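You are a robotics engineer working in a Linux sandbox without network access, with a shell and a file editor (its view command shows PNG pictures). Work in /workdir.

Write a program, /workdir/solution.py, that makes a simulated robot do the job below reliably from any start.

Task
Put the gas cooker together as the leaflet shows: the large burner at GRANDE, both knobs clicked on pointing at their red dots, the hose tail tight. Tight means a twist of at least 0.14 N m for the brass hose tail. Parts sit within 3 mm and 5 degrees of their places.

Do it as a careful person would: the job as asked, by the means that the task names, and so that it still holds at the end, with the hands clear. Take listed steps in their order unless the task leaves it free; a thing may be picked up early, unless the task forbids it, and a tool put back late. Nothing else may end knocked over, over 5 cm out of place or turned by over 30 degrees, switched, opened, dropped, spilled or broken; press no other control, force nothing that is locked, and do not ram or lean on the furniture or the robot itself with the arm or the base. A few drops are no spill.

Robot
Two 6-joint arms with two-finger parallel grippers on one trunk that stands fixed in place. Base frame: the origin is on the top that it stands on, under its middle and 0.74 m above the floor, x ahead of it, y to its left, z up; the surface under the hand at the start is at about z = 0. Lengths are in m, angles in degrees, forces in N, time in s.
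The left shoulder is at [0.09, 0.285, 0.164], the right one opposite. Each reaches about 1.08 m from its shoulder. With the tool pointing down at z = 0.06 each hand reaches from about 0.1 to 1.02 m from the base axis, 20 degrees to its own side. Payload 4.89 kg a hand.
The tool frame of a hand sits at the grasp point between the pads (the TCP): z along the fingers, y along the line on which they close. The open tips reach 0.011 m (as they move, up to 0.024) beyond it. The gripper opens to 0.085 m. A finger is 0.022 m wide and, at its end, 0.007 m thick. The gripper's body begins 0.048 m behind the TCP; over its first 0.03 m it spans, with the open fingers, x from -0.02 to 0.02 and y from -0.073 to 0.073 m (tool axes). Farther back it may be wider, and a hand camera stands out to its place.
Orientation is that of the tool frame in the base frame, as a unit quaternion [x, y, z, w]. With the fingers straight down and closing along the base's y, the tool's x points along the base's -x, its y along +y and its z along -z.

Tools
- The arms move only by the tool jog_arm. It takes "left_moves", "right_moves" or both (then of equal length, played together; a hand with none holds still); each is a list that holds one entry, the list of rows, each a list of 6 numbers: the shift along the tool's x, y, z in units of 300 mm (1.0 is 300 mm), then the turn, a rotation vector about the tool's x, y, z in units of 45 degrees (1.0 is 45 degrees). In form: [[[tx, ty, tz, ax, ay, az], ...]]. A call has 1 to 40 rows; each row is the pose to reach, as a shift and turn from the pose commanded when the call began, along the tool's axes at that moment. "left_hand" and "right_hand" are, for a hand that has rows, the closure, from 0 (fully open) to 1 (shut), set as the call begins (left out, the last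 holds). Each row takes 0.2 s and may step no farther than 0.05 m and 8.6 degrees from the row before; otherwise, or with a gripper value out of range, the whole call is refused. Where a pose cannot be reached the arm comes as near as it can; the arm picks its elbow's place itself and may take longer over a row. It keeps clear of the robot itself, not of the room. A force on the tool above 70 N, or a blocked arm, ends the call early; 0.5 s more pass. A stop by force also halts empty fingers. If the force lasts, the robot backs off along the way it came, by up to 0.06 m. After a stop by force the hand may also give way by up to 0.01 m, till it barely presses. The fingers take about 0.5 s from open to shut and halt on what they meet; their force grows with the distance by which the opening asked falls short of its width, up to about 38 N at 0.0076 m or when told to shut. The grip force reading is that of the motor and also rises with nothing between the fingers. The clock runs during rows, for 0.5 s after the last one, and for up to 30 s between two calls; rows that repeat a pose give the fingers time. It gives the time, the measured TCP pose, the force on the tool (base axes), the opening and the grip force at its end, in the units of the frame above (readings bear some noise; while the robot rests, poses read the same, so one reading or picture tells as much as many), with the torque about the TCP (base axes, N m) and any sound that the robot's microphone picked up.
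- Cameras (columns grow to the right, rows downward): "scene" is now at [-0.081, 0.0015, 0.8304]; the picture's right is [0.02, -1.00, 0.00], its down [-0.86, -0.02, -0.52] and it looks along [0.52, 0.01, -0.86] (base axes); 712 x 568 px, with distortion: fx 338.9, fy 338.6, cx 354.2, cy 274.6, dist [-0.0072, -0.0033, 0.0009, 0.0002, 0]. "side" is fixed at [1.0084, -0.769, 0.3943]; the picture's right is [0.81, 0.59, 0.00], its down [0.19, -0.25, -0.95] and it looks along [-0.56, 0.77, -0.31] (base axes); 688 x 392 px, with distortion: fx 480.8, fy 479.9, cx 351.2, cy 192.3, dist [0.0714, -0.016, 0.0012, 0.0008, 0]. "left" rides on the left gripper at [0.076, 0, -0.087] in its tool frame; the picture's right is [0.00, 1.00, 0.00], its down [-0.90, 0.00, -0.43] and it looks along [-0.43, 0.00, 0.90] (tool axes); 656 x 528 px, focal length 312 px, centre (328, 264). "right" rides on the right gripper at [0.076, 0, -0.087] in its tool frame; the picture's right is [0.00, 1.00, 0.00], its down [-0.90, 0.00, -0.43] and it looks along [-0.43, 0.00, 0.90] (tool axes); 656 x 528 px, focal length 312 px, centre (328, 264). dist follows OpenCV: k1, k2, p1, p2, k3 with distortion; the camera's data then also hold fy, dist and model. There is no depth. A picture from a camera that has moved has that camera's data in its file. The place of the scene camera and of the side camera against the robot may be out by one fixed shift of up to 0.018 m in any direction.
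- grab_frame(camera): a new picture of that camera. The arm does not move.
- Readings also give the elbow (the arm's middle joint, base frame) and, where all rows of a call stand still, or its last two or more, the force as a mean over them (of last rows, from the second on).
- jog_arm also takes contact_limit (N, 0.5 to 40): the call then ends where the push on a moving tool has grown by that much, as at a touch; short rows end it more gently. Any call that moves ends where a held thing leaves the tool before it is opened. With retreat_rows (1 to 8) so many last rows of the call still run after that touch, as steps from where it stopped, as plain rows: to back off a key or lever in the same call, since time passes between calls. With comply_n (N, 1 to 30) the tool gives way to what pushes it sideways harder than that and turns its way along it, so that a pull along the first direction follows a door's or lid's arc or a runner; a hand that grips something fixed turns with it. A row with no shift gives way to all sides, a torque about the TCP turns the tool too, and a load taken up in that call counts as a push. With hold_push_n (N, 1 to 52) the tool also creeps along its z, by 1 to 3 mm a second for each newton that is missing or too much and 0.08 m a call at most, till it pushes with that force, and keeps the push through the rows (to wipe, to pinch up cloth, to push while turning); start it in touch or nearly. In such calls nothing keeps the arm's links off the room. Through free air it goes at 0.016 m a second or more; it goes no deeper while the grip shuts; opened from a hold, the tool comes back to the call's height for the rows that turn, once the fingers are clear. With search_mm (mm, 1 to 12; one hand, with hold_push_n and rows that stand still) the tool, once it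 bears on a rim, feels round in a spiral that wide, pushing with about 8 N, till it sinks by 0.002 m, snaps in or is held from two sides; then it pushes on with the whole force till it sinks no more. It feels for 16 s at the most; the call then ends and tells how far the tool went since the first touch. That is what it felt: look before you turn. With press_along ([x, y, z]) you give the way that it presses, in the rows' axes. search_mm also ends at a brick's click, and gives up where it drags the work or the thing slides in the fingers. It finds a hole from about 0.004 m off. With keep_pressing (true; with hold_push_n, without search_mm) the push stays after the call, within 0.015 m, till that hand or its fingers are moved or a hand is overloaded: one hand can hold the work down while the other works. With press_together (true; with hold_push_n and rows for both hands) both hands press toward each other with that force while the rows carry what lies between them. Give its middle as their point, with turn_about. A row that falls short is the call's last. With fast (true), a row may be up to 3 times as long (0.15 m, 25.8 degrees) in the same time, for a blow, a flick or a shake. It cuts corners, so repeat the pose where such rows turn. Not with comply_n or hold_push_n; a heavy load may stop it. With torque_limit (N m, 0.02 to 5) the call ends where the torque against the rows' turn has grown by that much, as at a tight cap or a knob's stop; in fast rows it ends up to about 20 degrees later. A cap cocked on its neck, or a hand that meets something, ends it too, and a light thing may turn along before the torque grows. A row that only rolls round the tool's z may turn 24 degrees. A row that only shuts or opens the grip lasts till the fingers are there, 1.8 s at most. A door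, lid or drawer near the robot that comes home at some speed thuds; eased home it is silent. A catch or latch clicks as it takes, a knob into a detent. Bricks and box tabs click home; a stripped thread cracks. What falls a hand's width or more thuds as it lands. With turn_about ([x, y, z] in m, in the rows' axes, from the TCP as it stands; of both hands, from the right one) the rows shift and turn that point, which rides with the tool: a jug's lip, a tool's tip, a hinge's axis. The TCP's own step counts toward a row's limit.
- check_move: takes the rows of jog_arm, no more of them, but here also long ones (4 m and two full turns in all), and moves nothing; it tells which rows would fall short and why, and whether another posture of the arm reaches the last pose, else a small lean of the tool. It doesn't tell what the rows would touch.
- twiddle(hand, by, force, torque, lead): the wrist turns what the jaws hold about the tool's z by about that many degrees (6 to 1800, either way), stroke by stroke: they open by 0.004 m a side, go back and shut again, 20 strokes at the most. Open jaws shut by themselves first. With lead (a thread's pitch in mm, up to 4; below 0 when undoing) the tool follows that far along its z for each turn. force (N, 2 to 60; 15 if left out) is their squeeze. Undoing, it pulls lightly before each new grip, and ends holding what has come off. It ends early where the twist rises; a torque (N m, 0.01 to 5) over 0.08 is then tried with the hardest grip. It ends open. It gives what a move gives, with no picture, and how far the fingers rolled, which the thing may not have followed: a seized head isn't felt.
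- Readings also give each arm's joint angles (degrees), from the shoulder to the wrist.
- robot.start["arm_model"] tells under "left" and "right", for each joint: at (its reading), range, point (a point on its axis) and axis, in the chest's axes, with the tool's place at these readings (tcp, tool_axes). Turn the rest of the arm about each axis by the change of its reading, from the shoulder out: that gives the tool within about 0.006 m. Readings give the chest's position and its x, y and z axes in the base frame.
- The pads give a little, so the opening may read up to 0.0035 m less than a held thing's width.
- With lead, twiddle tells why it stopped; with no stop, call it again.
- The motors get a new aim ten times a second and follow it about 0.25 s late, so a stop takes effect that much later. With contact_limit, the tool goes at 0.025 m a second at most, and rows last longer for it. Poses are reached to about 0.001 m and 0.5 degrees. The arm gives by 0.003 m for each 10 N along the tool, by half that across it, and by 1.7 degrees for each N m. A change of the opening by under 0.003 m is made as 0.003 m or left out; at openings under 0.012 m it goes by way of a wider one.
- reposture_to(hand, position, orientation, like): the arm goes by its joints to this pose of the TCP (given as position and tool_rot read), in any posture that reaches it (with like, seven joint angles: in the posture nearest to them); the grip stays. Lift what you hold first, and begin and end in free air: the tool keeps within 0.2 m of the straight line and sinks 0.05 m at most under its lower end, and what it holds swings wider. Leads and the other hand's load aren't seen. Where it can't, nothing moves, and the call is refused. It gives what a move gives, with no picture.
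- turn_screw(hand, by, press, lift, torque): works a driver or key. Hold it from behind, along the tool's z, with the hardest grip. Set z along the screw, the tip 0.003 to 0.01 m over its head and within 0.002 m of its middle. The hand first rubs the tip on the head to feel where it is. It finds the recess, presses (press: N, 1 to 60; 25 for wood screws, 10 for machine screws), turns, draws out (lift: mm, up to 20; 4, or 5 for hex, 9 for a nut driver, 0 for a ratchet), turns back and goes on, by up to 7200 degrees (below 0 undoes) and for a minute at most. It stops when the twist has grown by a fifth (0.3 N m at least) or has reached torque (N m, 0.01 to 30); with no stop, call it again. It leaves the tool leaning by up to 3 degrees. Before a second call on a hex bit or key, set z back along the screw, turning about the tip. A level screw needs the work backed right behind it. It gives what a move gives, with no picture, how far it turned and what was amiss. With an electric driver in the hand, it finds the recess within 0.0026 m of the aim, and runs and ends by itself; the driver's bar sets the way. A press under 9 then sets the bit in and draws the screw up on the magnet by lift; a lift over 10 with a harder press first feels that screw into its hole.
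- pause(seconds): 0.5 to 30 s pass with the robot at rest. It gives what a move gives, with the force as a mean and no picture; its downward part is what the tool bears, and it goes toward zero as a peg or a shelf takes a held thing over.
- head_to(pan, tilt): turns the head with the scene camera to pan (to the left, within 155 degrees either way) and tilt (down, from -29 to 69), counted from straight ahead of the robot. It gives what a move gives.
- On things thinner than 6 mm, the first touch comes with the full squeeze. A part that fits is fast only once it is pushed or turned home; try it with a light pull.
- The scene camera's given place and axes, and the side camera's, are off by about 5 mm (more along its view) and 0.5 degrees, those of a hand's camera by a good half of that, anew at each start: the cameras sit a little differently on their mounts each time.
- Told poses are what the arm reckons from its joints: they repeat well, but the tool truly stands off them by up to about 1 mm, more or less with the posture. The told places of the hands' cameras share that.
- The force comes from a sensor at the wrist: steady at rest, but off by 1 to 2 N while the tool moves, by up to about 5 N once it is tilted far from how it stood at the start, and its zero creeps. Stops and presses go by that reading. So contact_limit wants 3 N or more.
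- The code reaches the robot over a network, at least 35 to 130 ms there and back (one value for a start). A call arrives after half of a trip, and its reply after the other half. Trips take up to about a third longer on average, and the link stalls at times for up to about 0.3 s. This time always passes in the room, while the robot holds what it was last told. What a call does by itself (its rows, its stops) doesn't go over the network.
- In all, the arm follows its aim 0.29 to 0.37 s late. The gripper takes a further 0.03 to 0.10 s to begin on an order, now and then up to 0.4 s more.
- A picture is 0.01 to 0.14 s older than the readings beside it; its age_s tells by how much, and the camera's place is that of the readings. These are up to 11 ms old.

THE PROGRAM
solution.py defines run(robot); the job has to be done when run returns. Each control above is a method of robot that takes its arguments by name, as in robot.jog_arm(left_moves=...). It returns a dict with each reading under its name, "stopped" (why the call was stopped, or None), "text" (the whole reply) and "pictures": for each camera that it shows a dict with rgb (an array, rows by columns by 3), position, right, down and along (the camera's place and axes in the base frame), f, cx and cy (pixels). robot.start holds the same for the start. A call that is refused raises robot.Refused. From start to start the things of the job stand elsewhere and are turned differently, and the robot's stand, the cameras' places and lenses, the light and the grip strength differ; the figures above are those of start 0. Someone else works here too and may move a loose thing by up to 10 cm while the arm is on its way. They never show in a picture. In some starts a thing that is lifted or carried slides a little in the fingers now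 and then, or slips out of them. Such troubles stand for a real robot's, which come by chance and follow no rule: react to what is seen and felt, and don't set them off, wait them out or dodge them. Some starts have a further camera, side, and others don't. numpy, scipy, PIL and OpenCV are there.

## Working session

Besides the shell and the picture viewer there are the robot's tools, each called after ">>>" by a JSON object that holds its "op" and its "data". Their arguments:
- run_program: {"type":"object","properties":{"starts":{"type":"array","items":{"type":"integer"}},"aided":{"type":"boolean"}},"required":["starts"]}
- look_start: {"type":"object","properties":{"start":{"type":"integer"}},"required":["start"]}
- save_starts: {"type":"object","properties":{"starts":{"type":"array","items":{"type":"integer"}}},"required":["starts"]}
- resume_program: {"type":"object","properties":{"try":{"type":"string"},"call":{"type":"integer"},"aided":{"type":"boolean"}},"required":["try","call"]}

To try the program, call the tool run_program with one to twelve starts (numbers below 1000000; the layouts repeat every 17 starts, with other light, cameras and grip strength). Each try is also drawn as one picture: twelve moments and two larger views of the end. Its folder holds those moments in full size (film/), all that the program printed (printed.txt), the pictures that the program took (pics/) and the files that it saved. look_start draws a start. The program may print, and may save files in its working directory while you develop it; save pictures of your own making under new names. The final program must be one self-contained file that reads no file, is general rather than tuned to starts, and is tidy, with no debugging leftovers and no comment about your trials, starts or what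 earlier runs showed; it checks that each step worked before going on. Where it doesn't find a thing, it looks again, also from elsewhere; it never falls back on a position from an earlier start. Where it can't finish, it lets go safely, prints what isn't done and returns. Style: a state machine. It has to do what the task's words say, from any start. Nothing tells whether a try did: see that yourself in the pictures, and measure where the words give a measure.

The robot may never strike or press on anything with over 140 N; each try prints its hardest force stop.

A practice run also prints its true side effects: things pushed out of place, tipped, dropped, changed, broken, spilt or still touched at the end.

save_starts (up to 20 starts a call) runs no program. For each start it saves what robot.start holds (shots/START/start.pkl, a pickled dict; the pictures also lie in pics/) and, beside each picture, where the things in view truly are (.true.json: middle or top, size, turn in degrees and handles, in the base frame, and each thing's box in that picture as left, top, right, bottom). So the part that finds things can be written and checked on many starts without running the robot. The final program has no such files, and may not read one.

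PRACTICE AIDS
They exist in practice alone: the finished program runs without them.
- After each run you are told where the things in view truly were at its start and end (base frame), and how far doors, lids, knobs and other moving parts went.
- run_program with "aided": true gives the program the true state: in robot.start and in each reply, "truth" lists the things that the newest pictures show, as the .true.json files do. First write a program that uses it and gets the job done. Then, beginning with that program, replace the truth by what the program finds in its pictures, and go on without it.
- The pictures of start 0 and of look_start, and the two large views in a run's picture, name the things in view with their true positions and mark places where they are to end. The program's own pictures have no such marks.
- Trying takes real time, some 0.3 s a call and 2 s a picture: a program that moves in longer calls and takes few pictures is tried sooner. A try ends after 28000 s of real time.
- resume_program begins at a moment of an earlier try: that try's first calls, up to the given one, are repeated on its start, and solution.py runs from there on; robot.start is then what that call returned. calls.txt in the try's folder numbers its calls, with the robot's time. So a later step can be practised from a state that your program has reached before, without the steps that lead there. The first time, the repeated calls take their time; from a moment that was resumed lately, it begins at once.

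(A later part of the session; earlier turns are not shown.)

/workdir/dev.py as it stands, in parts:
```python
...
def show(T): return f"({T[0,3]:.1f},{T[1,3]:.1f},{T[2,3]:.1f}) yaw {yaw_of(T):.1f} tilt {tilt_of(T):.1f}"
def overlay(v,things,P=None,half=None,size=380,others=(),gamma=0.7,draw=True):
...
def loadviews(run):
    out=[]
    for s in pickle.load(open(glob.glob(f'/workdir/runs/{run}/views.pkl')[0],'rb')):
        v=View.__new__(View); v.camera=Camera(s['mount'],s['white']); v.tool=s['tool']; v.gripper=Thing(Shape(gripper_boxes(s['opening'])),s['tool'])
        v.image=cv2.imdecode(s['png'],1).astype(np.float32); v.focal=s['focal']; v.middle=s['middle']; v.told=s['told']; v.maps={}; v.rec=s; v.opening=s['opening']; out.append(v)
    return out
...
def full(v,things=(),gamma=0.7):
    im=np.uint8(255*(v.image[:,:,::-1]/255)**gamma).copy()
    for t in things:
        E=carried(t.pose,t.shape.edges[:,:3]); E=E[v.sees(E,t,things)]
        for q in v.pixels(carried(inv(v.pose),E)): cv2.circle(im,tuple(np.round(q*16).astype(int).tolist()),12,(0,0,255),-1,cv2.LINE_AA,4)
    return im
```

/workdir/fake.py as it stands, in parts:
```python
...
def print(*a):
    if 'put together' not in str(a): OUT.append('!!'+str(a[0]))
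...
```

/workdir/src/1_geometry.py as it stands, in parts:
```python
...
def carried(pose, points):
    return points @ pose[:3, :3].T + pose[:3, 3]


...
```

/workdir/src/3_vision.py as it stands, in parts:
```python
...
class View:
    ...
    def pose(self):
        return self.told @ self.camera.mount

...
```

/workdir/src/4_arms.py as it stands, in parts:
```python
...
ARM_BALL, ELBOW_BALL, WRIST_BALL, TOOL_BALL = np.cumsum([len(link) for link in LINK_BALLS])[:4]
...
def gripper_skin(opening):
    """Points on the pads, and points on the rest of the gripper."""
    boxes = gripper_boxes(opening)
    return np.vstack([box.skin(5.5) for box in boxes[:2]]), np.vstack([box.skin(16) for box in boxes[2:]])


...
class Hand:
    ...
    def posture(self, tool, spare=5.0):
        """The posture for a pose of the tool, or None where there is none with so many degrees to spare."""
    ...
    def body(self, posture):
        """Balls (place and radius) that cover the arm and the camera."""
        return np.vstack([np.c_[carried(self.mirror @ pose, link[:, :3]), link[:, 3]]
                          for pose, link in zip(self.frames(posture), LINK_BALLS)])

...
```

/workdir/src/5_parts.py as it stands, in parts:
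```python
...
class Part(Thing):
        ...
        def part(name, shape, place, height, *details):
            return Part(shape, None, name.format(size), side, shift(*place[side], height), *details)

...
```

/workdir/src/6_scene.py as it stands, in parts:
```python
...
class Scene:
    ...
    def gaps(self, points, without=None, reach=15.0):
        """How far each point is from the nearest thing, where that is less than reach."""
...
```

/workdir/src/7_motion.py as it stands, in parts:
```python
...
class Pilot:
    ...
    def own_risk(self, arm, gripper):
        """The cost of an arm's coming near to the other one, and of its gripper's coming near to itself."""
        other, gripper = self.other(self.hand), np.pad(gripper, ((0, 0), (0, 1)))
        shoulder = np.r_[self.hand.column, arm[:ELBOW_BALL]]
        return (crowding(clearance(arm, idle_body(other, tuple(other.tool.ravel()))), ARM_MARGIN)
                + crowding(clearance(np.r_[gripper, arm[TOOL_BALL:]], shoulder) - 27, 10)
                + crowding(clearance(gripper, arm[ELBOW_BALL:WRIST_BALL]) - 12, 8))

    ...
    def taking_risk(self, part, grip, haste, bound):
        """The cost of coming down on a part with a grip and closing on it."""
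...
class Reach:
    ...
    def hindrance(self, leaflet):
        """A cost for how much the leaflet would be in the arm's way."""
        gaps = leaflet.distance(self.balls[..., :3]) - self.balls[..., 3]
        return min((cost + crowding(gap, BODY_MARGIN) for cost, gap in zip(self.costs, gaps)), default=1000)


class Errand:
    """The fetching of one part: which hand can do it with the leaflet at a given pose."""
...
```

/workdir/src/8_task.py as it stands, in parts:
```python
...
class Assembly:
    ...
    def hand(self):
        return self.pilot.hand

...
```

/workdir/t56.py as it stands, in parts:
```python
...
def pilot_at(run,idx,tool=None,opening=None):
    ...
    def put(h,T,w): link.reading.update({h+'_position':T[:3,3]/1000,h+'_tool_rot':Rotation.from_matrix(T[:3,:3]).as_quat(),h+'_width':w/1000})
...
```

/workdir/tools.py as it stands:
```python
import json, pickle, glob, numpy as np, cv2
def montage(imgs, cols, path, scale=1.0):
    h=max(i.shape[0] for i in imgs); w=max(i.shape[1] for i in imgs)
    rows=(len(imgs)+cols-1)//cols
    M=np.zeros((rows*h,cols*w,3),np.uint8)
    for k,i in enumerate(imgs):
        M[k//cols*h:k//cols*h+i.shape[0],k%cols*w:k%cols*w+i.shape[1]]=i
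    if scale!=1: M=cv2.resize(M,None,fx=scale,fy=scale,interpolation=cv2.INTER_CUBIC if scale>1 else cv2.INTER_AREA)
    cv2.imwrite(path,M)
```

>>> {"op": "run_program", "data": {"starts": [7002,7004,7005,7007,7008,7009,7010,7011]}}

```text
start 7002: the program ran to its end; ended at 1861 s after 632 calls; force stops 0; side effects: none; picture: runs/035_start7002/film.png
truly, at the start (base frame, m): gas cooker body middle [0.498, 0.03, 0.04], turned 92.0 degrees; steel drip dish middle [0.574, -0.366, 0.01], turned 166.0 degrees; large burner head middle [0.525, -0.235, 0.017], turned 90.0 degrees; large brass flame ring middle [0.443, -0.235, 0.012], turned 90.0 degrees; large black burner cap middle [0.363, -0.235, 0.012], turned 90.0 degrees; black pan support middle [0.405, -0.354, 0.031], turned 90.0 degrees; steel drip dish middle [0.557, 0.39, 0.01], turned 90.0 degrees; small burner head middle [0.525, 0.275, 0.017], turned 90.0 degrees; small brass flame ring middle [0.467, 0.294, 0.012], turned -81.0 degrees; small black burner cap middle [0.363, 0.275, 0.012], turned 90.0 degrees; black pan support middle [0.405, 0.394, 0.031], turned 90.0 degrees; black cooker knob middle [0.605, -0.23, 0.015], turned 70.0 degrees; black cooker knob middle [0.605, 0.27, 0.015], turned 110.0 degrees; brass hose tail middle [0.627, 0.328, 0.023], turned 90.0 degrees; small burner tray middle [0.485, 0.35, 0.007], turned 90.0 degrees; gas cooker leaflet middle [0.185, 0.016, 0.133], turned 96.0 degrees
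truly, at the end (base frame, m): gas cooker body middle [0.498, 0.03, 0.04], turned 92.0 degrees; steel drip dish middle [0.492, -0.058, 0.072], turned -162.0 degrees; large burner head middle [0.492, -0.058, 0.079], turned 122.0 degrees; large brass flame ring middle [0.492, -0.058, 0.092], turned 123.0 degrees; large black burner cap middle [0.492, -0.059, 0.1], turned 122.0 degrees; black pan support middle [0.492, -0.058, 0.093], turned 92.0 degrees; steel drip dish middle [0.486, 0.118, 0.072], turned 62.0 degrees; small burner head middle [0.486, 0.118, 0.079], turned 62.0 degrees; small brass flame ring middle [0.487, 0.118, 0.092], turned -109.0 degrees; small black burner cap middle [0.487, 0.118, 0.1], turned 67.0 degrees; black pan support middle [0.486, 0.118, 0.093], turned 92.0 degrees; black cooker knob middle [0.599, -0.012, 0.079], turned 92.0 degrees; black cooker knob middle [0.595, 0.078, 0.079], turned 92.0 degrees; brass hose tail middle [0.251, 0.369, 0.019], turned -164.0 degrees
carry, the small burner's drip dish: hook
carry, the small burner cap: hook
carry, the hose tail: hook
Not done: the hose tail

start 7004: the program ran to its end; ended at 1255 s after 465 calls; force stops 0; side effects: none; picture: runs/035_start7004/film.png
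truly, at the start (base frame, m): gas cooker body middle [0.502, -0.023, 0.04], turned 93.0 degrees; steel drip dish middle [0.573, -0.389, 0.01], turned 93.0 degrees; large burner head middle [0.535, -0.276, 0.017], turned 93.0 degrees; large brass flame ring middle [0.453, -0.28, 0.012], turned 93.0 degrees; large black burner cap middle [0.258, -0.308, 0.007], turned -151.0 degrees; black pan support middle [0.422, -0.401, 0.031], turned 93.0 degrees; steel drip dish middle [0.557, 0.34, 0.01], turned 90.0 degrees; small burner head middle [0.504, 0.243, 0.016], turned -57.0 degrees; small brass flame ring middle [0.443, 0.225, 0.012], turned 90.0 degrees; small black burner cap middle [0.302, 0.229, 0.009], turned 156.0 degrees; black pan support middle [0.405, 0.344, 0.031], turned 90.0 degrees; black cooker knob middle [0.615, -0.266, 0.015], turned 73.0 degrees; black cooker knob middle [0.605, 0.22, 0.015], turned 110.0 degrees; brass hose tail middle [0.627, 0.278, 0.023], turned 90.0 degrees; small burner tray middle [0.485, 0.3, 0.007], turned 90.0 degrees; large burner tray middle [0.499, -0.353, 0.007], turned 93.0 degrees
truly, at the end (base frame, m): gas cooker body middle [0.502, -0.023, 0.04], turned 93.0 degrees; steel drip dish middle [0.499, -0.112, 0.072], turned 128.0 degrees; large burner head middle [0.499, -0.111, 0.079], turned 126.0 degrees; large brass flame ring middle [0.499, -0.112, 0.092], turned 127.0 degrees; large black burner cap middle [0.499, -0.112, 0.1], turned -118.0 degrees; black pan support middle [0.499, -0.112, 0.093], turned 93.0 degrees; steel drip dish middle [0.489, 0.064, 0.072], turned 60.0 degrees; small burner head middle [0.488, 0.064, 0.079], turned -100.0 degrees; small brass flame ring middle [0.488, 0.064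, 0.092], turned 63.0 degrees; small black burner cap middle [0.489, 0.064, 0.1], turned 131.0 degrees; black pan support middle [0.488, 0.064, 0.093], turned 94.0 degrees; black cooker knob middle [0.604, -0.062, 0.079], turned 94.0 degrees; black cooker knob middle [0.598, 0.028, 0.079], turned 94.0 degrees; brass hose tail middle [0.378, 0.1, 0.087], turned 52.0 degrees
carry, the small burner's drip dish: hook
carry, the large burner's pan support: hook
carry, the hose tail: hook
take, the hose tail: it does not come away freely
take, the hose tail: it does not come away freely
The cooker is put together.

start 7005: the program ran to its end; ended at 1097 s after 406 calls; force stops 0; side effects: none; picture: runs/035_start7005/film.png
truly, at the start (base frame, m): gas cooker body middle [0.5, -0.044, 0.04], turned 89.0 degrees; steel drip dish middle [0.541, -0.385, 0.01], turned 81.0 degrees; large burner head middle [0.525, -0.285, 0.017], turned 90.0 degrees; large brass flame ring middle [0.443, -0.285, 0.012], turned 90.0 degrees; large black burner cap middle [0.251, -0.292, 0.007], turned 142.0 degrees; black pan support middle [0.405, -0.404, 0.031], turned 90.0 degrees; steel drip dish middle [0.564, 0.326, 0.01], turned 91.0 degrees; small burner head middle [0.51, 0.182, 0.016], turned -101.0 degrees; small brass flame ring middle [0.452, 0.208, 0.012], turned 91.0 degrees; small black burner cap middle [0.35, 0.209, 0.013], turned 75.0 degrees; black pan support middle [0.411, 0.326, 0.031], turned 91.0 degrees; black cooker knob middle [0.605, -0.28, 0.015], turned 70.0 degrees; black cooker knob middle [0.614, 0.207, 0.015], turned 111.0 degrees; brass hose tail middle [0.635, 0.266, 0.023], turned 91.0 degrees; small burner tray middle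 [0.493, 0.284, 0.007], turned 91.0 degrees; large burner tray middle [0.485, -0.36, 0.007], turned 90.0 degrees
truly, at the end (base frame, m): gas cooker body middle [0.5, -0.044, 0.04], turned 89.0 degrees; steel drip dish middle [0.489, -0.132, 0.072], turned 111.0 degrees; large burner head middle [0.49, -0.132, 0.079], turned 120.0 degrees; large brass flame ring middle [0.489, -0.133, 0.092], turned 115.0 degrees; large black burner cap middle [0.489, -0.133, 0.1], turned 142.0 degrees; black pan support middle [0.49, -0.133, 0.093], turned 89.0 degrees; steel drip dish middle [0.491, 0.044, 0.072], turned 41.0 degrees; small burner head middle [0.492, 0.044, 0.079], turned 72.0 degrees; small brass flame ring middle [0.492, 0.044, 0.092], turned 90.0 degrees; small black burner cap middle [0.492, 0.044, 0.1], turned 35.0 degrees; black pan support middle [0.492, 0.044, 0.093], turned 89.0 degrees; black cooker knob middle [0.598, -0.09, 0.079], turned 89.0 degrees; black cooker knob middle [0.599, 0.0, 0.079], turned 89.0 degrees; brass hose tail middle [0.384, 0.087, 0.087], turned 72.0 degrees
carry, the small burner's drip dish: hook
carry, the small burner head: hook
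carry, the small burner cap: hook
The cooker is put together.

start 7007: the program ran to its end; ended at 1072 s after 402 calls; force stops 0; side effects: none; picture: runs/035_start7007/film.png
truly, at the start (base frame, m): gas cooker body middle [0.457, -0.033, 0.04], turned -85.0 degrees; steel drip dish middle [0.557, -0.4, 0.01], turned 90.0 degrees; large burner head middle [0.525, -0.285, 0.017], turned 90.0 degrees; large brass flame ring middle [0.443, -0.285, 0.012], turned 90.0 degrees; large black burner cap middle [0.363, -0.285, 0.012], turned 90.0 degrees; black pan support middle [0.405, -0.404, 0.031], turned 90.0 degrees; steel drip dish middle [0.557, 0.34, 0.01], turned 90.0 degrees; small burner head middle [0.501, 0.199, 0.016], turned -8.0 degrees; small brass flame ring middle [0.443, 0.225, 0.012], turned 90.0 degrees; small black burner cap middle [0.307, 0.255, 0.009], turned -87.0 degrees; black pan support middle [0.405, 0.344, 0.031], turned 90.0 degrees; black cooker knob middle [0.605, -0.28, 0.015], turned 70.0 degrees; black cooker knob middle [0.605, 0.22, 0.015], turned 110.0 degrees; brass hose tail middle [0.627, 0.278, 0.023], turned 90.0 degrees; small burner tray middle [0.485, 0.3, 0.007], turned 90.0 degrees; large burner tray middle [0.485, -0.36, 0.007], turned 90.0 degrees
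truly, at the end (base frame, m): gas cooker body middle [0.457, -0.033, 0.04], turned -85.0 degrees; steel drip dish middle [0.459, 0.055, 0.072], turned 128.0 degrees; large burner head middle [0.459, 0.056, 0.079], turned 125.0 degrees; large brass flame ring middle [0.459, 0.056, 0.092], turned 125.0 degrees; large black burner cap middle [0.459, 0.055, 0.1], turned 125.0 degrees; black pan support middle [0.459, 0.055, 0.093], turned -175.0 degrees; steel drip dish middle [0.473, -0.12, 0.072], turned 51.0 degrees; small burner head middle [0.473, -0.12, 0.079], turned -34.0 degrees; small black burner cap middle [0.474, -0.12, 0.1], turned -113.0 degrees; black pan support middle [0.474, -0.119, 0.093], turned 6.0 degrees; black cooker knob middle [0.355, 0.004, 0.079], turned -85.0 degrees; black cooker knob middle [0.362, -0.086, 0.079], turned -85.0 degrees; brass hose tail middle [0.584, -0.153, 0.087], turned 72.0 degrees
carry, the small burner's drip dish: hook
take, the small flame ring: stopped in row 4 (left hand): the held thing left the tool; the commanded pose is now the measured one
carry, the small flame ring: hook
carry, the small burner's knob: hook
The cooker is put together.

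start 7008: the program ran to its end; ended at 1276 s after 429 calls; force stops 0; side effects: none; picture: runs/035_start7008/film.png
truly, at the start (base frame, m): gas cooker body middle [0.508, -0.081, 0.04], turned 3.0 degrees; steel drip dish middle [0.562, -0.497, 0.01], turned 91.0 degrees; large burner head middle [0.527, -0.383, 0.017], turned 91.0 degrees; large brass flame ring middle [0.446, -0.385, 0.012], turned 91.0 degrees; large black burner cap middle [0.247, -0.429, 0.007], turned 43.0 degrees; black pan support middle [0.41, -0.505, 0.031], turned 91.0 degrees; steel drip dish middle [0.568, 0.233, 0.01], turned 91.0 degrees; small burner head middle [0.538, 0.118, 0.017], turned 91.0 degrees; small brass flame ring middle [0.456, 0.116, 0.012], turned 91.0 degrees; small black burner cap middle [0.279, 0.139, 0.007], turned 23.0 degrees; black pan support middle [0.416, 0.235, 0.031], turned 91.0 degrees; black cooker knob middle [0.607, -0.376, 0.015], turned 71.0 degrees; black cooker knob middle [0.618, 0.114, 0.015], turned 111.0 degrees; brass hose tail middle [0.639, 0.172, 0.023], turned 91.0 degrees; small burner tray middle [0.496, 0.192, 0.007], turned 91.0 degrees; large burner tray middle [0.489, -0.459, 0.007], turned 91.0 degrees
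truly, at the end (base frame, m): gas cooker body middle [0.508, -0.081, 0.04], turned 4.0 degrees; steel drip dish middle [0.418, -0.077, 0.072], turned 155.0 degrees; large burner head middle [0.42, -0.077, 0.079], turned 125.0 degrees; large brass flame ring middle [0.419, -0.078, 0.092], turned 125.0 degrees; large black burner cap middle [0.419, -0.077, 0.1], turned 106.0 degrees; black pan support middle [0.419, -0.078, 0.093], turned -176.0 degrees; steel drip dish middle [0.595, -0.067, 0.072], turned 68.0 degrees; small burner head middle [0.595, -0.067, 0.079], turned 69.0 degrees; small brass flame ring middle [0.595, -0.066, 0.092], turned 94.0 degrees; small black burner cap middle [0.596, -0.066, 0.1], turned 0.0 degrees; black pan support middle [0.595, -0.066, 0.093], turned 94.0 degrees; black cooker knob middle [0.469, -0.182, 0.079], turned 4.0 degrees; black cooker knob middle [0.559, -0.177, 0.079], turned 4.0 degrees; brass hose tail middle [0.63, 0.044, 0.087], turned 103.0 degrees
carry, the small burner's pan support: hook
carry, the large burner's knob: hook
carry, the small burner's knob: hook
take, the small burner's knob: the fingers met something
The cooker is put together.

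start 7009: the program ran to its end; ended at 2393 s after 547 calls; force stops 0; side effects: none; picture: runs/035_start7009/film.png
truly, at the start (base frame, m): gas cooker body middle [0.466, -0.024, 0.04], turned 87.0 degrees; steel drip dish middle [0.557, -0.4, 0.01], turned 90.0 degrees; large burner head middle [0.525, -0.285, 0.017], turned 90.0 degrees; large brass flame ring middle [0.423, -0.288, 0.012], turned -99.0 degrees; large black burner cap middle [0.303, -0.296, 0.01], turned 108.0 degrees; black pan support middle [0.405, -0.404, 0.031], turned 90.0 degrees; steel drip dish middle [0.557, 0.34, 0.01], turned 90.0 degrees; small burner head middle [0.525, 0.225, 0.017], turned 90.0 degrees; small brass flame ring middle [0.443, 0.225, 0.012], turned 90.0 degrees; small black burner cap middle [0.363, 0.225, 0.012], turned 90.0 degrees; black pan support middle [0.405, 0.344, 0.031], turned 90.0 degrees; black cooker knob middle [0.605, -0.28, 0.015], turned 70.0 degrees; black cooker knob middle [0.605, 0.22, 0.015], turned 110.0 degrees; brass hose tail middle [0.627, 0.278, 0.023], turned 90.0 degrees; small burner tray middle [0.485, 0.3, 0.007], turned 90.0 degrees; large burner tray middle [0.485, -0.36, 0.007], turned 90.0 degrees
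truly, at the end (base frame, m): gas cooker body middle [0.466, -0.024, 0.04], turned 87.0 degrees; steel drip dish middle [0.452, -0.112, 0.072], turned 116.0 degrees; large burner head middle [0.525, -0.285, 0.017], turned 90.0 degrees; large brass flame ring middle [0.423, -0.288, 0.012], turned -99.0 degrees; large black burner cap middle [0.303, -0.296, 0.01], turned 108.0 degrees; black pan support middle [0.405, -0.404, 0.031], turned 90.0 degrees; steel drip dish middle [0.461, 0.064, 0.072], turned 57.0 degrees; small burner head middle [0.526, -0.024, 0.078], turned -125.0 degrees; small brass flame ring middle [0.443, 0.225, 0.012], turned 90.0 degrees; small black burner cap middle [0.363, 0.225, 0.012], turned 90.0 degrees; black pan support middle [0.405, 0.344, 0.031], turned 90.0 degrees; black cooker knob middle [0.605, -0.28, 0.015], turned 70.0 degrees; black cooker knob middle [0.605, 0.22, 0.015], turned 110.0 degrees; brass hose tail middle [0.627, 0.278, 0.023], turned 90.0 degrees
carry, the small burner head: hook
approach, the small burner head: it has been moved
approach, the small burner head: there is no way to take it
approach, the small burner head: there is no way to take it
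find, the small burner head: it is not where it was seen
approach, the small burner head: there is no way to take it
approach, the small burner head: there is no way to take it
find, the small burner head: it is not where it was seen
approach, the small burner head: there is no way to take it
find, the small burner head: it is not where it was seen
approach, the small burner head: there is no way to take it
Not done: the small burner head, the large burner head, the large flame ring, the small flame ring, the small burner cap, the large burner cap, the large burner's pan support, the small burner's pan support, the large burner's knob, the small burner's knob, the hose tail

start 7010: the program ran to its end; ended at 1348 s after 440 calls; force stops 0; side effects: none; picture: runs/035_start7010/film.png
truly, at the start (base frame, m): gas cooker body middle [0.506, -0.077, 0.04], turned 177.0 degrees; steel drip dish middle [0.557, -0.4, 0.01], turned 90.0 degrees; large burner head middle [0.525, -0.285, 0.017], turned 90.0 degrees; large brass flame ring middle [0.443, -0.285, 0.012], turned 90.0 degrees; large black burner cap middle [0.363, -0.285, 0.012], turned 90.0 degrees; black pan support middle [0.405, -0.404, 0.031], turned 90.0 degrees; steel drip dish middle [0.557, 0.34, 0.01], turned 90.0 degrees; small burner head middle [0.488, 0.228, 0.016], turned -31.0 degrees; small brass flame ring middle [0.504, 0.162, 0.008], turned -176.0 degrees; small black burner cap middle [0.344, 0.205, 0.013], turned 85.0 degrees; black pan support middle [0.405, 0.344, 0.031], turned 90.0 degrees; black cooker knob middle [0.605, -0.28, 0.015], turned 70.0 degrees; black cooker knob middle [0.605, 0.22, 0.015], turned 110.0 degrees; brass hose tail middle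 [0.627, 0.278, 0.023], turned 90.0 degrees; large burner tray middle [0.485, -0.36, 0.007], turned 90.0 degrees; small burner tray middle [0.485, 0.3, 0.007], turned 90.0 degrees
truly, at the end (base frame, m): gas cooker body middle [0.506, -0.077, 0.04], turned 177.0 degrees; steel drip dish middle [0.593, -0.091, 0.072], turned 117.0 degrees; large burner head middle [0.594, -0.09, 0.079], turned 117.0 degrees; large brass flame ring middle [0.594, -0.09, 0.092], turned 117.0 degrees; large black burner cap middle [0.595, -0.089, 0.1], turned 118.0 degrees; black pan support middle [0.595, -0.09, 0.093], turned 88.0 degrees; steel drip dish middle [0.417, -0.081, 0.072], turned 28.0 degrees; small burner head middle [0.418, -0.082, 0.079], turned -58.0 degrees; small brass flame ring middle [0.419, -0.082, 0.092], turned 151.0 degrees; small black burner cap middle [0.419, -0.082, 0.1], turned 52.0 degrees; black pan support middle [0.418, -0.082, 0.093], turned -3.0 degrees; black cooker knob middle [0.556, 0.02, 0.079], turned 178.0 degrees; black cooker knob middle [0.466, 0.024, 0.079], turned 177.0 degrees; brass hose tail middle [0.509, -0.181, 0.011], turned 91.0 degrees
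truly, parts that move: brown mailer left inner wall turns from 90 (shut) to 0 (open) degrees: 0 at the start, 0 to 0 on the way, 0 at the end
carry, the small burner head: hook
carry, the small burner's pan support: hook
carry, the hose tail: hook
approach, the hose tail: there is no way to take it
approach, the hose tail: there is no way to take it
approach, the hose tail: there is no way to take it
approach, the hose tail: there is no way to take it
approach, the hose tail: there is no way to take it
approach, the hose tail: there is no way to take it
approach, the hose tail: there is no way to take it
approach, the hose tail: there is no way to take it
approach, the hose tail: there is no way to take it
approach, the hose tail: there is no way to take it
approach, the hose tail: there is no way to take it
Not done: the hose tail

start 7011: the program ran to its end; ended at 1706 s after 466 calls; force stops 0; side effects: gs knob large on the floor; picture: runs/035_start7011/film.png
truly, at the start (base frame, m): gas cooker body middle [0.461, -0.044, 0.04], turned 88.0 degrees; steel drip dish middle [0.557, -0.4, 0.01], turned 90.0 degrees; large burner head middle [0.525, -0.285, 0.017], turned 90.0 degrees; large brass flame ring middle [0.443, -0.285, 0.012], turned 90.0 degrees; large black burner cap middle [0.301, -0.322, 0.01], turned -96.0 degrees; black pan support middle [0.405, -0.404, 0.031], turned 90.0 degrees; steel drip dish middle [0.563, 0.342, 0.01], turned 92.0 degrees; small burner head middle [0.531, 0.204, 0.017], turned 44.0 degrees; small brass flame ring middle [0.459, 0.233, 0.012], turned -75.0 degrees; small black burner cap middle [0.386, 0.24, 0.011], turned -63.0 degrees; black pan support middle [0.411, 0.342, 0.031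], turned 92.0 degrees; black cooker knob middle [0.605, -0.28, 0.015], turned 70.0 degrees; black cooker knob middle [0.614, 0.223, 0.015], turned 112.0 degrees; brass hose tail middle [0.635, 0.282, 0.023], turned 92.0 degrees; small burner tray middle [0.492, 0.3, 0.007], turned 92.0 degrees; large burner tray middle [0.485, -0.36, 0.007], turned 90.0 degrees
truly, at the end (base frame, m): gas cooker body middle [0.461, -0.044, 0.04], turned 88.0 degrees; steel drip dish middle [0.448, -0.131, 0.072], turned 119.0 degrees; large burner head middle [0.45, -0.131, 0.079], turned 118.0 degrees; large brass flame ring middle [0.449, -0.132, 0.092], turned 118.0 degrees; large black burner cap middle [0.449, -0.132, 0.1], turned -68.0 degrees; black pan support middle [0.449, -0.132, 0.093], turned 89.0 degrees; steel drip dish middle [0.454, 0.044, 0.072], turned 63.0 degrees; small burner head middle [0.455, 0.045, 0.079], turned 13.0 degrees; small brass flame ring middle [0.454, 0.045, 0.092], turned -107.0 degrees; small black burner cap middle [0.454, 0.045, 0.1], turned 145.0 degrees; black pan support middle [0.455, 0.045, 0.093], turned 88.0 degrees; black cooker knob middle [0.732, 0.052, -0.729], turned -129.0 degrees; black cooker knob middle [0.614, 0.223, 0.015], turned 112.0 degrees; brass hose tail middle [0.635, 0.282, 0.023], turned 92.0 degrees
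carry, the small burner cap: hook
carry, the large burner's pan support: hook
carry, the large burner's knob: hook
seek, the large burner's knob: it is not to be seen
seek, the large burner's knob: it is not to be seen
Not done: the large burner's knob, the small burner's knob, the hose tail
```

```bash
cd /workdir; grep -h "left the tool\|left the fingers" runs/*/printed.txt | sed -E 's/: stopped in row ([0-9]+).*//; s/the (small|large) (burner.s |burner )?//' | sort | uniq -c | sort -rn; echo; grep -v " ok " t49pos.txt | cut -c1-90; grep NOT t49pos.txt | grep " ok " | cut -c1-80; wc -l t49pos.txt t49neg.txt; grep -E " b(0\.(1[6-9]|[2-9])|1)" t49neg.txt | cut -c1-80
```

```text
      8 carry, flame ring
      5 carry, pan support
      4 carry, cap
      3 take, cap
      3 carry, head
      3 carry, drip dish
      2 take, flame ring
      1 take, head
      1 pan support
      1 drip dish
      1 cap
      1 STOP stopped in row 2 (right hand): the held thing left the tool; the commanded pose is now the measured one []

9  knob yes DIFF 3 26 t124 b0.71 m0.64 0.62 0.65 0.64 gap0 274s
32  cap yes DIFF 83 53 t170 b0.65 m0.52 0.81 0.41 0.42 gap-2 97s
48  head NOT DIFF 171 178 t100 b0.16 m0.33 0.49 0.15 0.34 gap2 66s
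64  head NOT DIFF 179 145 t62 b0.09 m0.51 0.32 0.66 0.57 gap-6 26s
65  head NOT DIFF 168 152 t109 b0.02 m0.47 0.09 0.63 0.60 gap-5 16s
77  cap yes DIFF 1 28 t16 b0.55 m0.56 0.69 0.41 0.59 gap-2 30s
81  cap yes DIFF 1 10 t11 b0.83 m0.71 0.93 0.50 0.75 gap-2 32s
89  head NOT DIFF 147 7 t53 b0.25 m0.39 0.40 0.34 0.48 gap-1 58s
91  cap yes DIFF 1 35 t14 b0.49 m0.53 0.56 0.56 0.48 gap-1 44s
78  tail NOT ok t108 b0.35 m0.40 0.43 0.36 0.42 gap0 28s
  96 t49pos.txt
  25 t49neg.txt
 121 total
10 NEG knob NOT DIFF 59 32 t26 b0.17 m0.24 0.24 0.36 0.15 gap-2 35s
20 NEG cap NOT DIFF 68 25 t112 b0.25 m0.28 0.28 0.35 0.22 gap-2 16s
22 NEG knob NOT DIFF 154 27 t104 b0.16 m0.34 0.29 0.00 0.39 gap-2 28s
23 NEG knob NOT DIFF 58 25 t68 b0.18 m0.29 0.29 0.32 0.27 gap-3 31s
```

```bash
cd /workdir && f=runs/035_start7002/log.txt; n=$(grep -n "DROP the hose" $f | cut -d: -f1); sed -n "$n,\$p" $f | grep -E -A7 "^TURN" | cut -c1-140 | head -18; sed -n "$n,\$p" $f | grep -E "measure|find_tumb" | awk 'NR%3==0' | cut -c1-70;  sed -n "$n,\$p" $f | grep -E -B1 "^TAKE" | grep grip | cut -c1-80; echo; f=runs/035_start7009/log.txt; n=$(grep -n "DROP the" $f | cut -d: -f1); sed -n "$n,\$p" $f | grep -E "measure|find_tumb|sight|grip |TROUB" | head -22 | cut -c1-100
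```

```text
TURN the hose tail cpu 330
   #342 t831 jog l n4  [586.8 315.6 139.8] F [-0.8, 0.4, -1.6] Tz -0.06 w 22.8 pan 0.0 j7 10.2 
   #343 t835 jog l n16  [260.8 352.8 138.4] F [-0.5, -2.0, -0.6] Tz -0.24 w 22.8 pan 19.3 j7 -23.2 
   #344 t837 jog l n7  [260.5 351.7  51.5] F [-1.0, -1.4, -0.3] Tz -0.22 w 22.8 pan 19.5 j7 -23.0 
   #345 t839 jog l n7 {'contact_limit': 4} [260.5 351.8  25.8] F [-0.6, -1.4, -0.8] Tz -0.19 w 22.8 pan 19.5 j7 -23.0 
   #346 t841 jog l n3 {'left_hand': 0.61} [260.5 351.7  25.8] F [-0.7, -1.7, -0.2] Tz -0.23 w 32.7 pan 19.5 j7 -23.0 
   #347 t843 jog l n9  [281.9 314.2  70.3] F [-0.8, -1.6, -0.6] Tz -0.23 w 32.7 pan 23.4 j7 -20.5 
NEXT the hose tail cpu 332
--
TURN the hose tail cpu 372
   #371 t927 jog r n3  [252.2 369.4  54.8] F [-0.4, 0.7, -0.1] Tz 0.06 w 23.2 pan 59.2 j7 55.4 
   #372 t929 jog r n7 {'contact_limit': 4} [252.8 369.4  30. ] F [-0.2, 0.7, 0.2] Tz 0.09 w 23.2 pan 59.3 j7 55.7 
   #373 t931 jog r n3 {'right_hand': 0.61} [252.8 369.4  30. ] F [-0.3, 0.9, 0.5] Tz 0.09 w 33.1 pan 59.3 j7 55.7 
   #374 t934 jog r n10  [278.5 369.8  93.4] F [-0.6, 1.0, 0.4] Tz 0.07 w 33.1 pan 57.8 j7 54.1 
NEXT the hose tail cpu 373
SEEK the hose tail cpu 373
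   #375 t939 jog r n23 {'right_hand': 0.0} [ 328.7 -248.8  601.2] F [0.4, 1.0, 0.0] Tz 0.0 w 85.1 pan 7.7 j7 7.8 
--
      measure 1.0 (604.5,319.0,19.5) y-3.8 t106.7
      measure 1.0 (252.7,364.1,-0.4) y-0.2 t2.7
      measure 1.0 (249.9,369.6,-0.1) y-0.7 t0.7
      measure 1.0 (249.5,369.2,0.9) y0.1 t0.8
      find_tumbled 0.84 (250.0,369.3,-0.0) y0.0 t0.3
      find_tumbled 0.34 (247.5,368.9,2.3) y-1.3 t19.4
      find_tumbled 0.41 (250.5,370.7,0.3) y-0.4 t4.2
      find_tumbled 0.35 (249.6,367.7,1.5) y-1.2 t18.3
      find_tumbled 0.34 (247.5,369.6,1.5) y1.0 t17.9
      find_tumbled 0.56 (251.8,370.2,0.1) y-0.2 t2.3
      find_tumbled 0.55 (251.6,369.6,-0.5) y-0.3 t2.3
     grip TURNING risk 3.7 slant 32 own 0.0 lean 75 yaw 12 open 39 cpu 20.2
     grip TURNING risk 4.3 slant 30 own 0.0 lean 30 yaw -16 open 39 cpu 5.3
     grip TURNING risk 0.5 slant 29 own 0.0 lean 30 yaw -1 open 39 cpu 3.9
     grip TURNING risk 0.0 slant 29 own 0.0 lean 30 yaw 0 open 39 cpu 3.1
     grip TURNING risk 0.9 slant 29 own 0.0 lean 30 yaw 0 open 39 cpu 3.9
     grip TURNING risk 0.8 slant 30 own 0.0 lean 30 yaw -33 open 39 cpu 4.8
     grip TURNING risk 0.1 slant 45 own 0.0 lean 45 yaw -45 open 39 cpu 3.6
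     grip TURNING risk 0.3 slant 29 own 0.0 lean 30 yaw -15 open 39 cpu 3.1
     grip TURNING risk 0.9 slant 33 own 0.0 lean 30 yaw -16 open 39 cpu 5.3
     grip TURNING risk 0.1 slant 29 own 0.0 lean 30 yaw 0 open 39 cpu 3.1
     grip TURNING risk 0.1 slant 29 own 0.0 lean 30 yaw -0 open 39 cpu 3.5

      find_tumbled 0.53 (500.7,197.1,34.9) y-3.3 t155.5
      find_tumbled 0.46 (500.2,182.6,3.0) y-180.0 t26.0
      sight 1.0 (499.5,181.3,5.7) y179.5 t32.9
     grip  risk 0.0 slant 33 own 4.5 lean 0 yaw 74 open 56 cpu 0.9
      sight 1.0 (500.0,197.2,34.2) y4.8 t155.7
  TROUBLE it has been moved
      sight 1.0 (500.1,197.2,34.1) y3.9 t155.4
     grip TURNING risk 1.7 slant 10 own 0.0 lean 165 yaw 90 open 56 cpu 22.1
      sight 1.0 (500.1,197.1,33.9) y2.8 t155.5
      measure 1.0 (500.2,197.2,33.9) y1.8 t155.3
     grip TURNING risk 1.5 slant 10 own 0.0 lean 165 yaw 90 open 56 cpu 15.9
      find_tumbled 0.15 (555.0,-126.9,71.7) y0.3 t57.3
      find_tumbled 0.2 (553.6,-133.7,73.5) y0.4 t57.3
      find_tumbled 0.02 (560.4,-137.3,65.3) y0.8 t66.7
      find_tumbled 0.08 (556.5,-143.6,66.1) y0.6 t57.6
      find_tumbled 0.23 (378.0,-93.3,72.3) y-1.6 t49.7
      find_tumbled 0.07 (419.7,-95.6,93.3) y-64.9 t109.3
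      find_tumbled 0.11 (568.3,90.8,68.7) y1.2 t55.6
      find_tumbled 0.31 (261.8,-147.3,31.9) y3.5 t87.8
      find_tumbled 0.22 (254.8,-133.2,16.4) y8.4 t69.4
      find_tumbled 0.45 (244.2,119.1,37.8) y1.6 t62.7
      find_tumbled 0.26 (261.2,113.1,15.2) y-1.6 t74.0
```

```bash
cd /workdir && f=runs/035_start7009/log.txt; n=$(grep -n "^TURN" $f | head -1 | cut -d: -f1); sed -n "$n,+16p" $f | cut -c1-130; cat > t57.py <<'EOF'
from dev import *
V=loadviews('035_start7009'); i=[k for k,v in enumerate(V) if v.rec['state'].startswith('SEEK') and V[k-1].rec['state'].startswith('APPR')]; print(i); i=i[1]
top=np.hstack([cv2.resize(full(V[k],gamma=1),(400,322)) for k in (i,i+1,i+2)])
mid=np.hstack([overlay(V[k],[],P=(526,-24,78),half=50,size=400,draw=False,gamma=1)[50:350] for k in (i,i+1,i+2)])
cv2.imwrite('view/b035.png',np.vstack([top,mid]))
EOF
python3 t57.py
```

```text
TURN the small burner head cpu 165
   #122 t349 jog l n3  [500.4 192.9 110.2] F [0.9, 0.2, -1.9] Tz -0.06 w 40.0 pan 6.6 j7 96.4 
   #123 t351 jog l n7  [531.1 -20.3 124.1] F [1.2, 0.5, -1.0] Tz -0.05 w 40.0 pan 27.2 j7 87.5 
   #124 t353 jog l n7 {'contact_limit': 4} [530.2 -20.4  99.2] F [0.6, 0.4, -0.8] Tz -0.03 w 40.0 pan 27.3 j7 87.5 
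   #125 t354 jog l n3 {'left_hand': 0.41} [530.2 -20.4  99.3] F [0.5, 0.8, -0.3] Tz -0.04 w 50.0 pan 27.3 j7 87.2 
   #126 t357 jog l n10  [534.1 -12.6 167.9] F [0.8, 0.4, -0.9] Tz -0.06 w 50.0 pan 26.5 j7 86.4 
NEXT the small burner head cpu 166
SEEK the small burner head cpu 166
   #127 t359 jog l n4 {'left_hand': 0.0} [574.7  16.4 250.8] F [1.2, 0.1, -0.7] Tz -0.08 w 84.8 pan 22.5 j7 62.3 
   #128 look 39
   #129 t361 jog l n5 {'left_hand': 0.0} [498.2 -46.6 254. ] F [0.1, -0.3, 0.0] Tz 0.02 w 84.8 pan 39.9 j7 79.6 
   #130 look 40
   #131 t364 jog l n12 {'left_hand': 0.0} [499.6   5.2 253.5] F [0.6, -0.6, -0.2] Tz 0.0 w 84.8 pan 29.6 j7 -10.2 
   #132 look 41
      find_tumbled 0.15 (555.0,-126.9,71.7) y0.3 t57.3
   #133 t396 jog l n5 {'left_hand': 0.0} [574.1 -37.6 250.4] F [0.5, 1.2, -0.1] Tz 0.02 w 84.8 pan 31.0 j7 -8.8 
   #134 look 42
[29, 39]
```

View /workdir/view/b035.png

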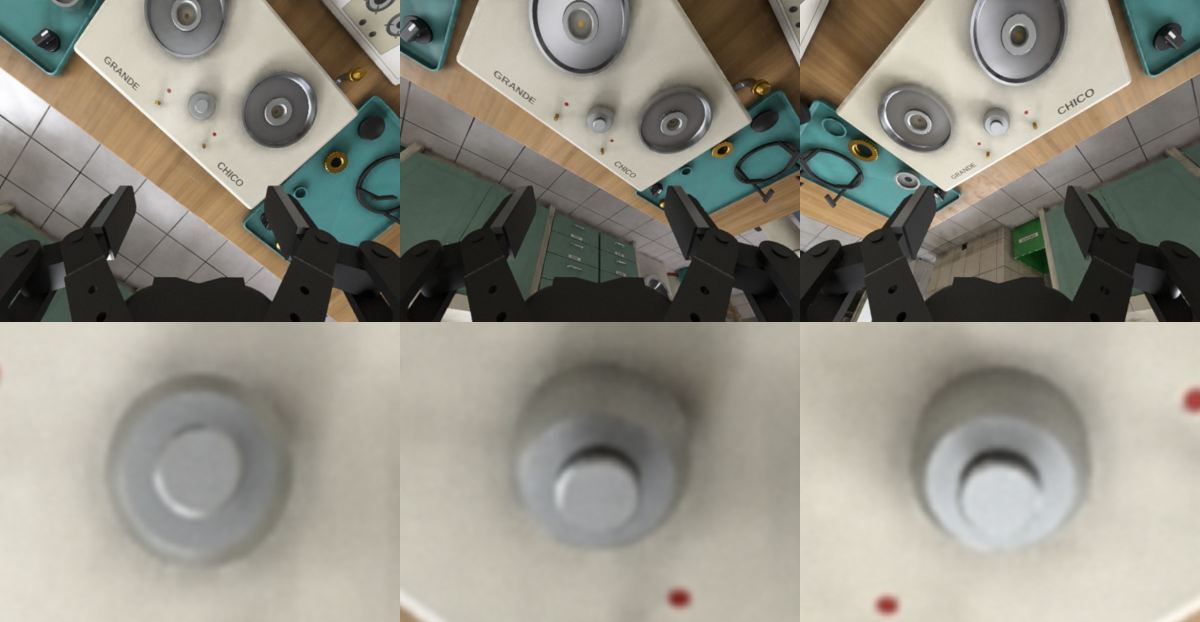

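```bash
cd /workdir && pkill -f t49.py; cat > t60.py <<'EOF'
from t56 import *
recs=pickle.load(open('runs/035_start7002/views.pkl','rb')); idx=[i for i,r in enumerate(recs) if r['state']=='APPROACH the hose tail' and r['hand']=='right'][2]
p,s,r=pilot_at('035_start7002',idx); part=s.parts[-1]; print(show(part.pose),show(s.leaflet.pose))
e=Errand(p,part); print({h.name:[round(x.hindrance(s.leaflet),1) for x in rs] for h,rs in e.reaches.items()})
for hn in ('right','left'):
  for h in p.hands.values(): p.put(h.name,h.rest,85)
  p.hand=p.hands[hn]
  g=min(part.grips,key=lambda g:p.taking_risk(part,g,0,1e4)); x=part.pose@g.pose; po=p.hand.posture(x); pads,rest=(carried(x,k) for k in gripper_skin(39)); arm=p.hand.body(po); gp=s.gaps(arm[:,:3],part,80)-arm[:,3]
  print(hn,p.taking_risk(part,g,0,1e4),po,p.own_risk(arm,np.r_[pads[::4],rest]),gp.min(),gp.argmin(),ARM_BALL,ELBOW_BALL,WRIST_BALL,TOOL_BALL)
EOF
python3 t60.py
```

```text
(249.6,369.2,1.0) yaw 0.1 tilt 1.0 (281.5,26.6,0.0) yaw 6.2 tilt 0.0
{'right': [0.0, 0.0], 'left': [1000, 0.0]}
right 1409.6321861831896 [67.3  52.52 60.09 -0.45 -0.91 82.76] 0.0 -44.79303926729001 82 72 83 91 97Traceback (most recent call last):
  File "/workdir/t60.py", line 8, in <module>
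    g=min(part.grips,key=lambda g:p.taking_risk(part,g,0,1e4)); x=part.pose@g.pose; po=p.hand.posture(x); pads,rest=(carried(x,k) for k in gripper_skin(39)); arm=p.hand.body(po); gp=s.gaps(arm[:,:3],part,80)-arm[:,3]
                                                                                                                                                                  ~~~~~~~~~~~^^^^
  File "<string>", line 740, in body
  File "<string>", line 726, in frames
TypeError: cannot unpack non-iterable NoneType object
```

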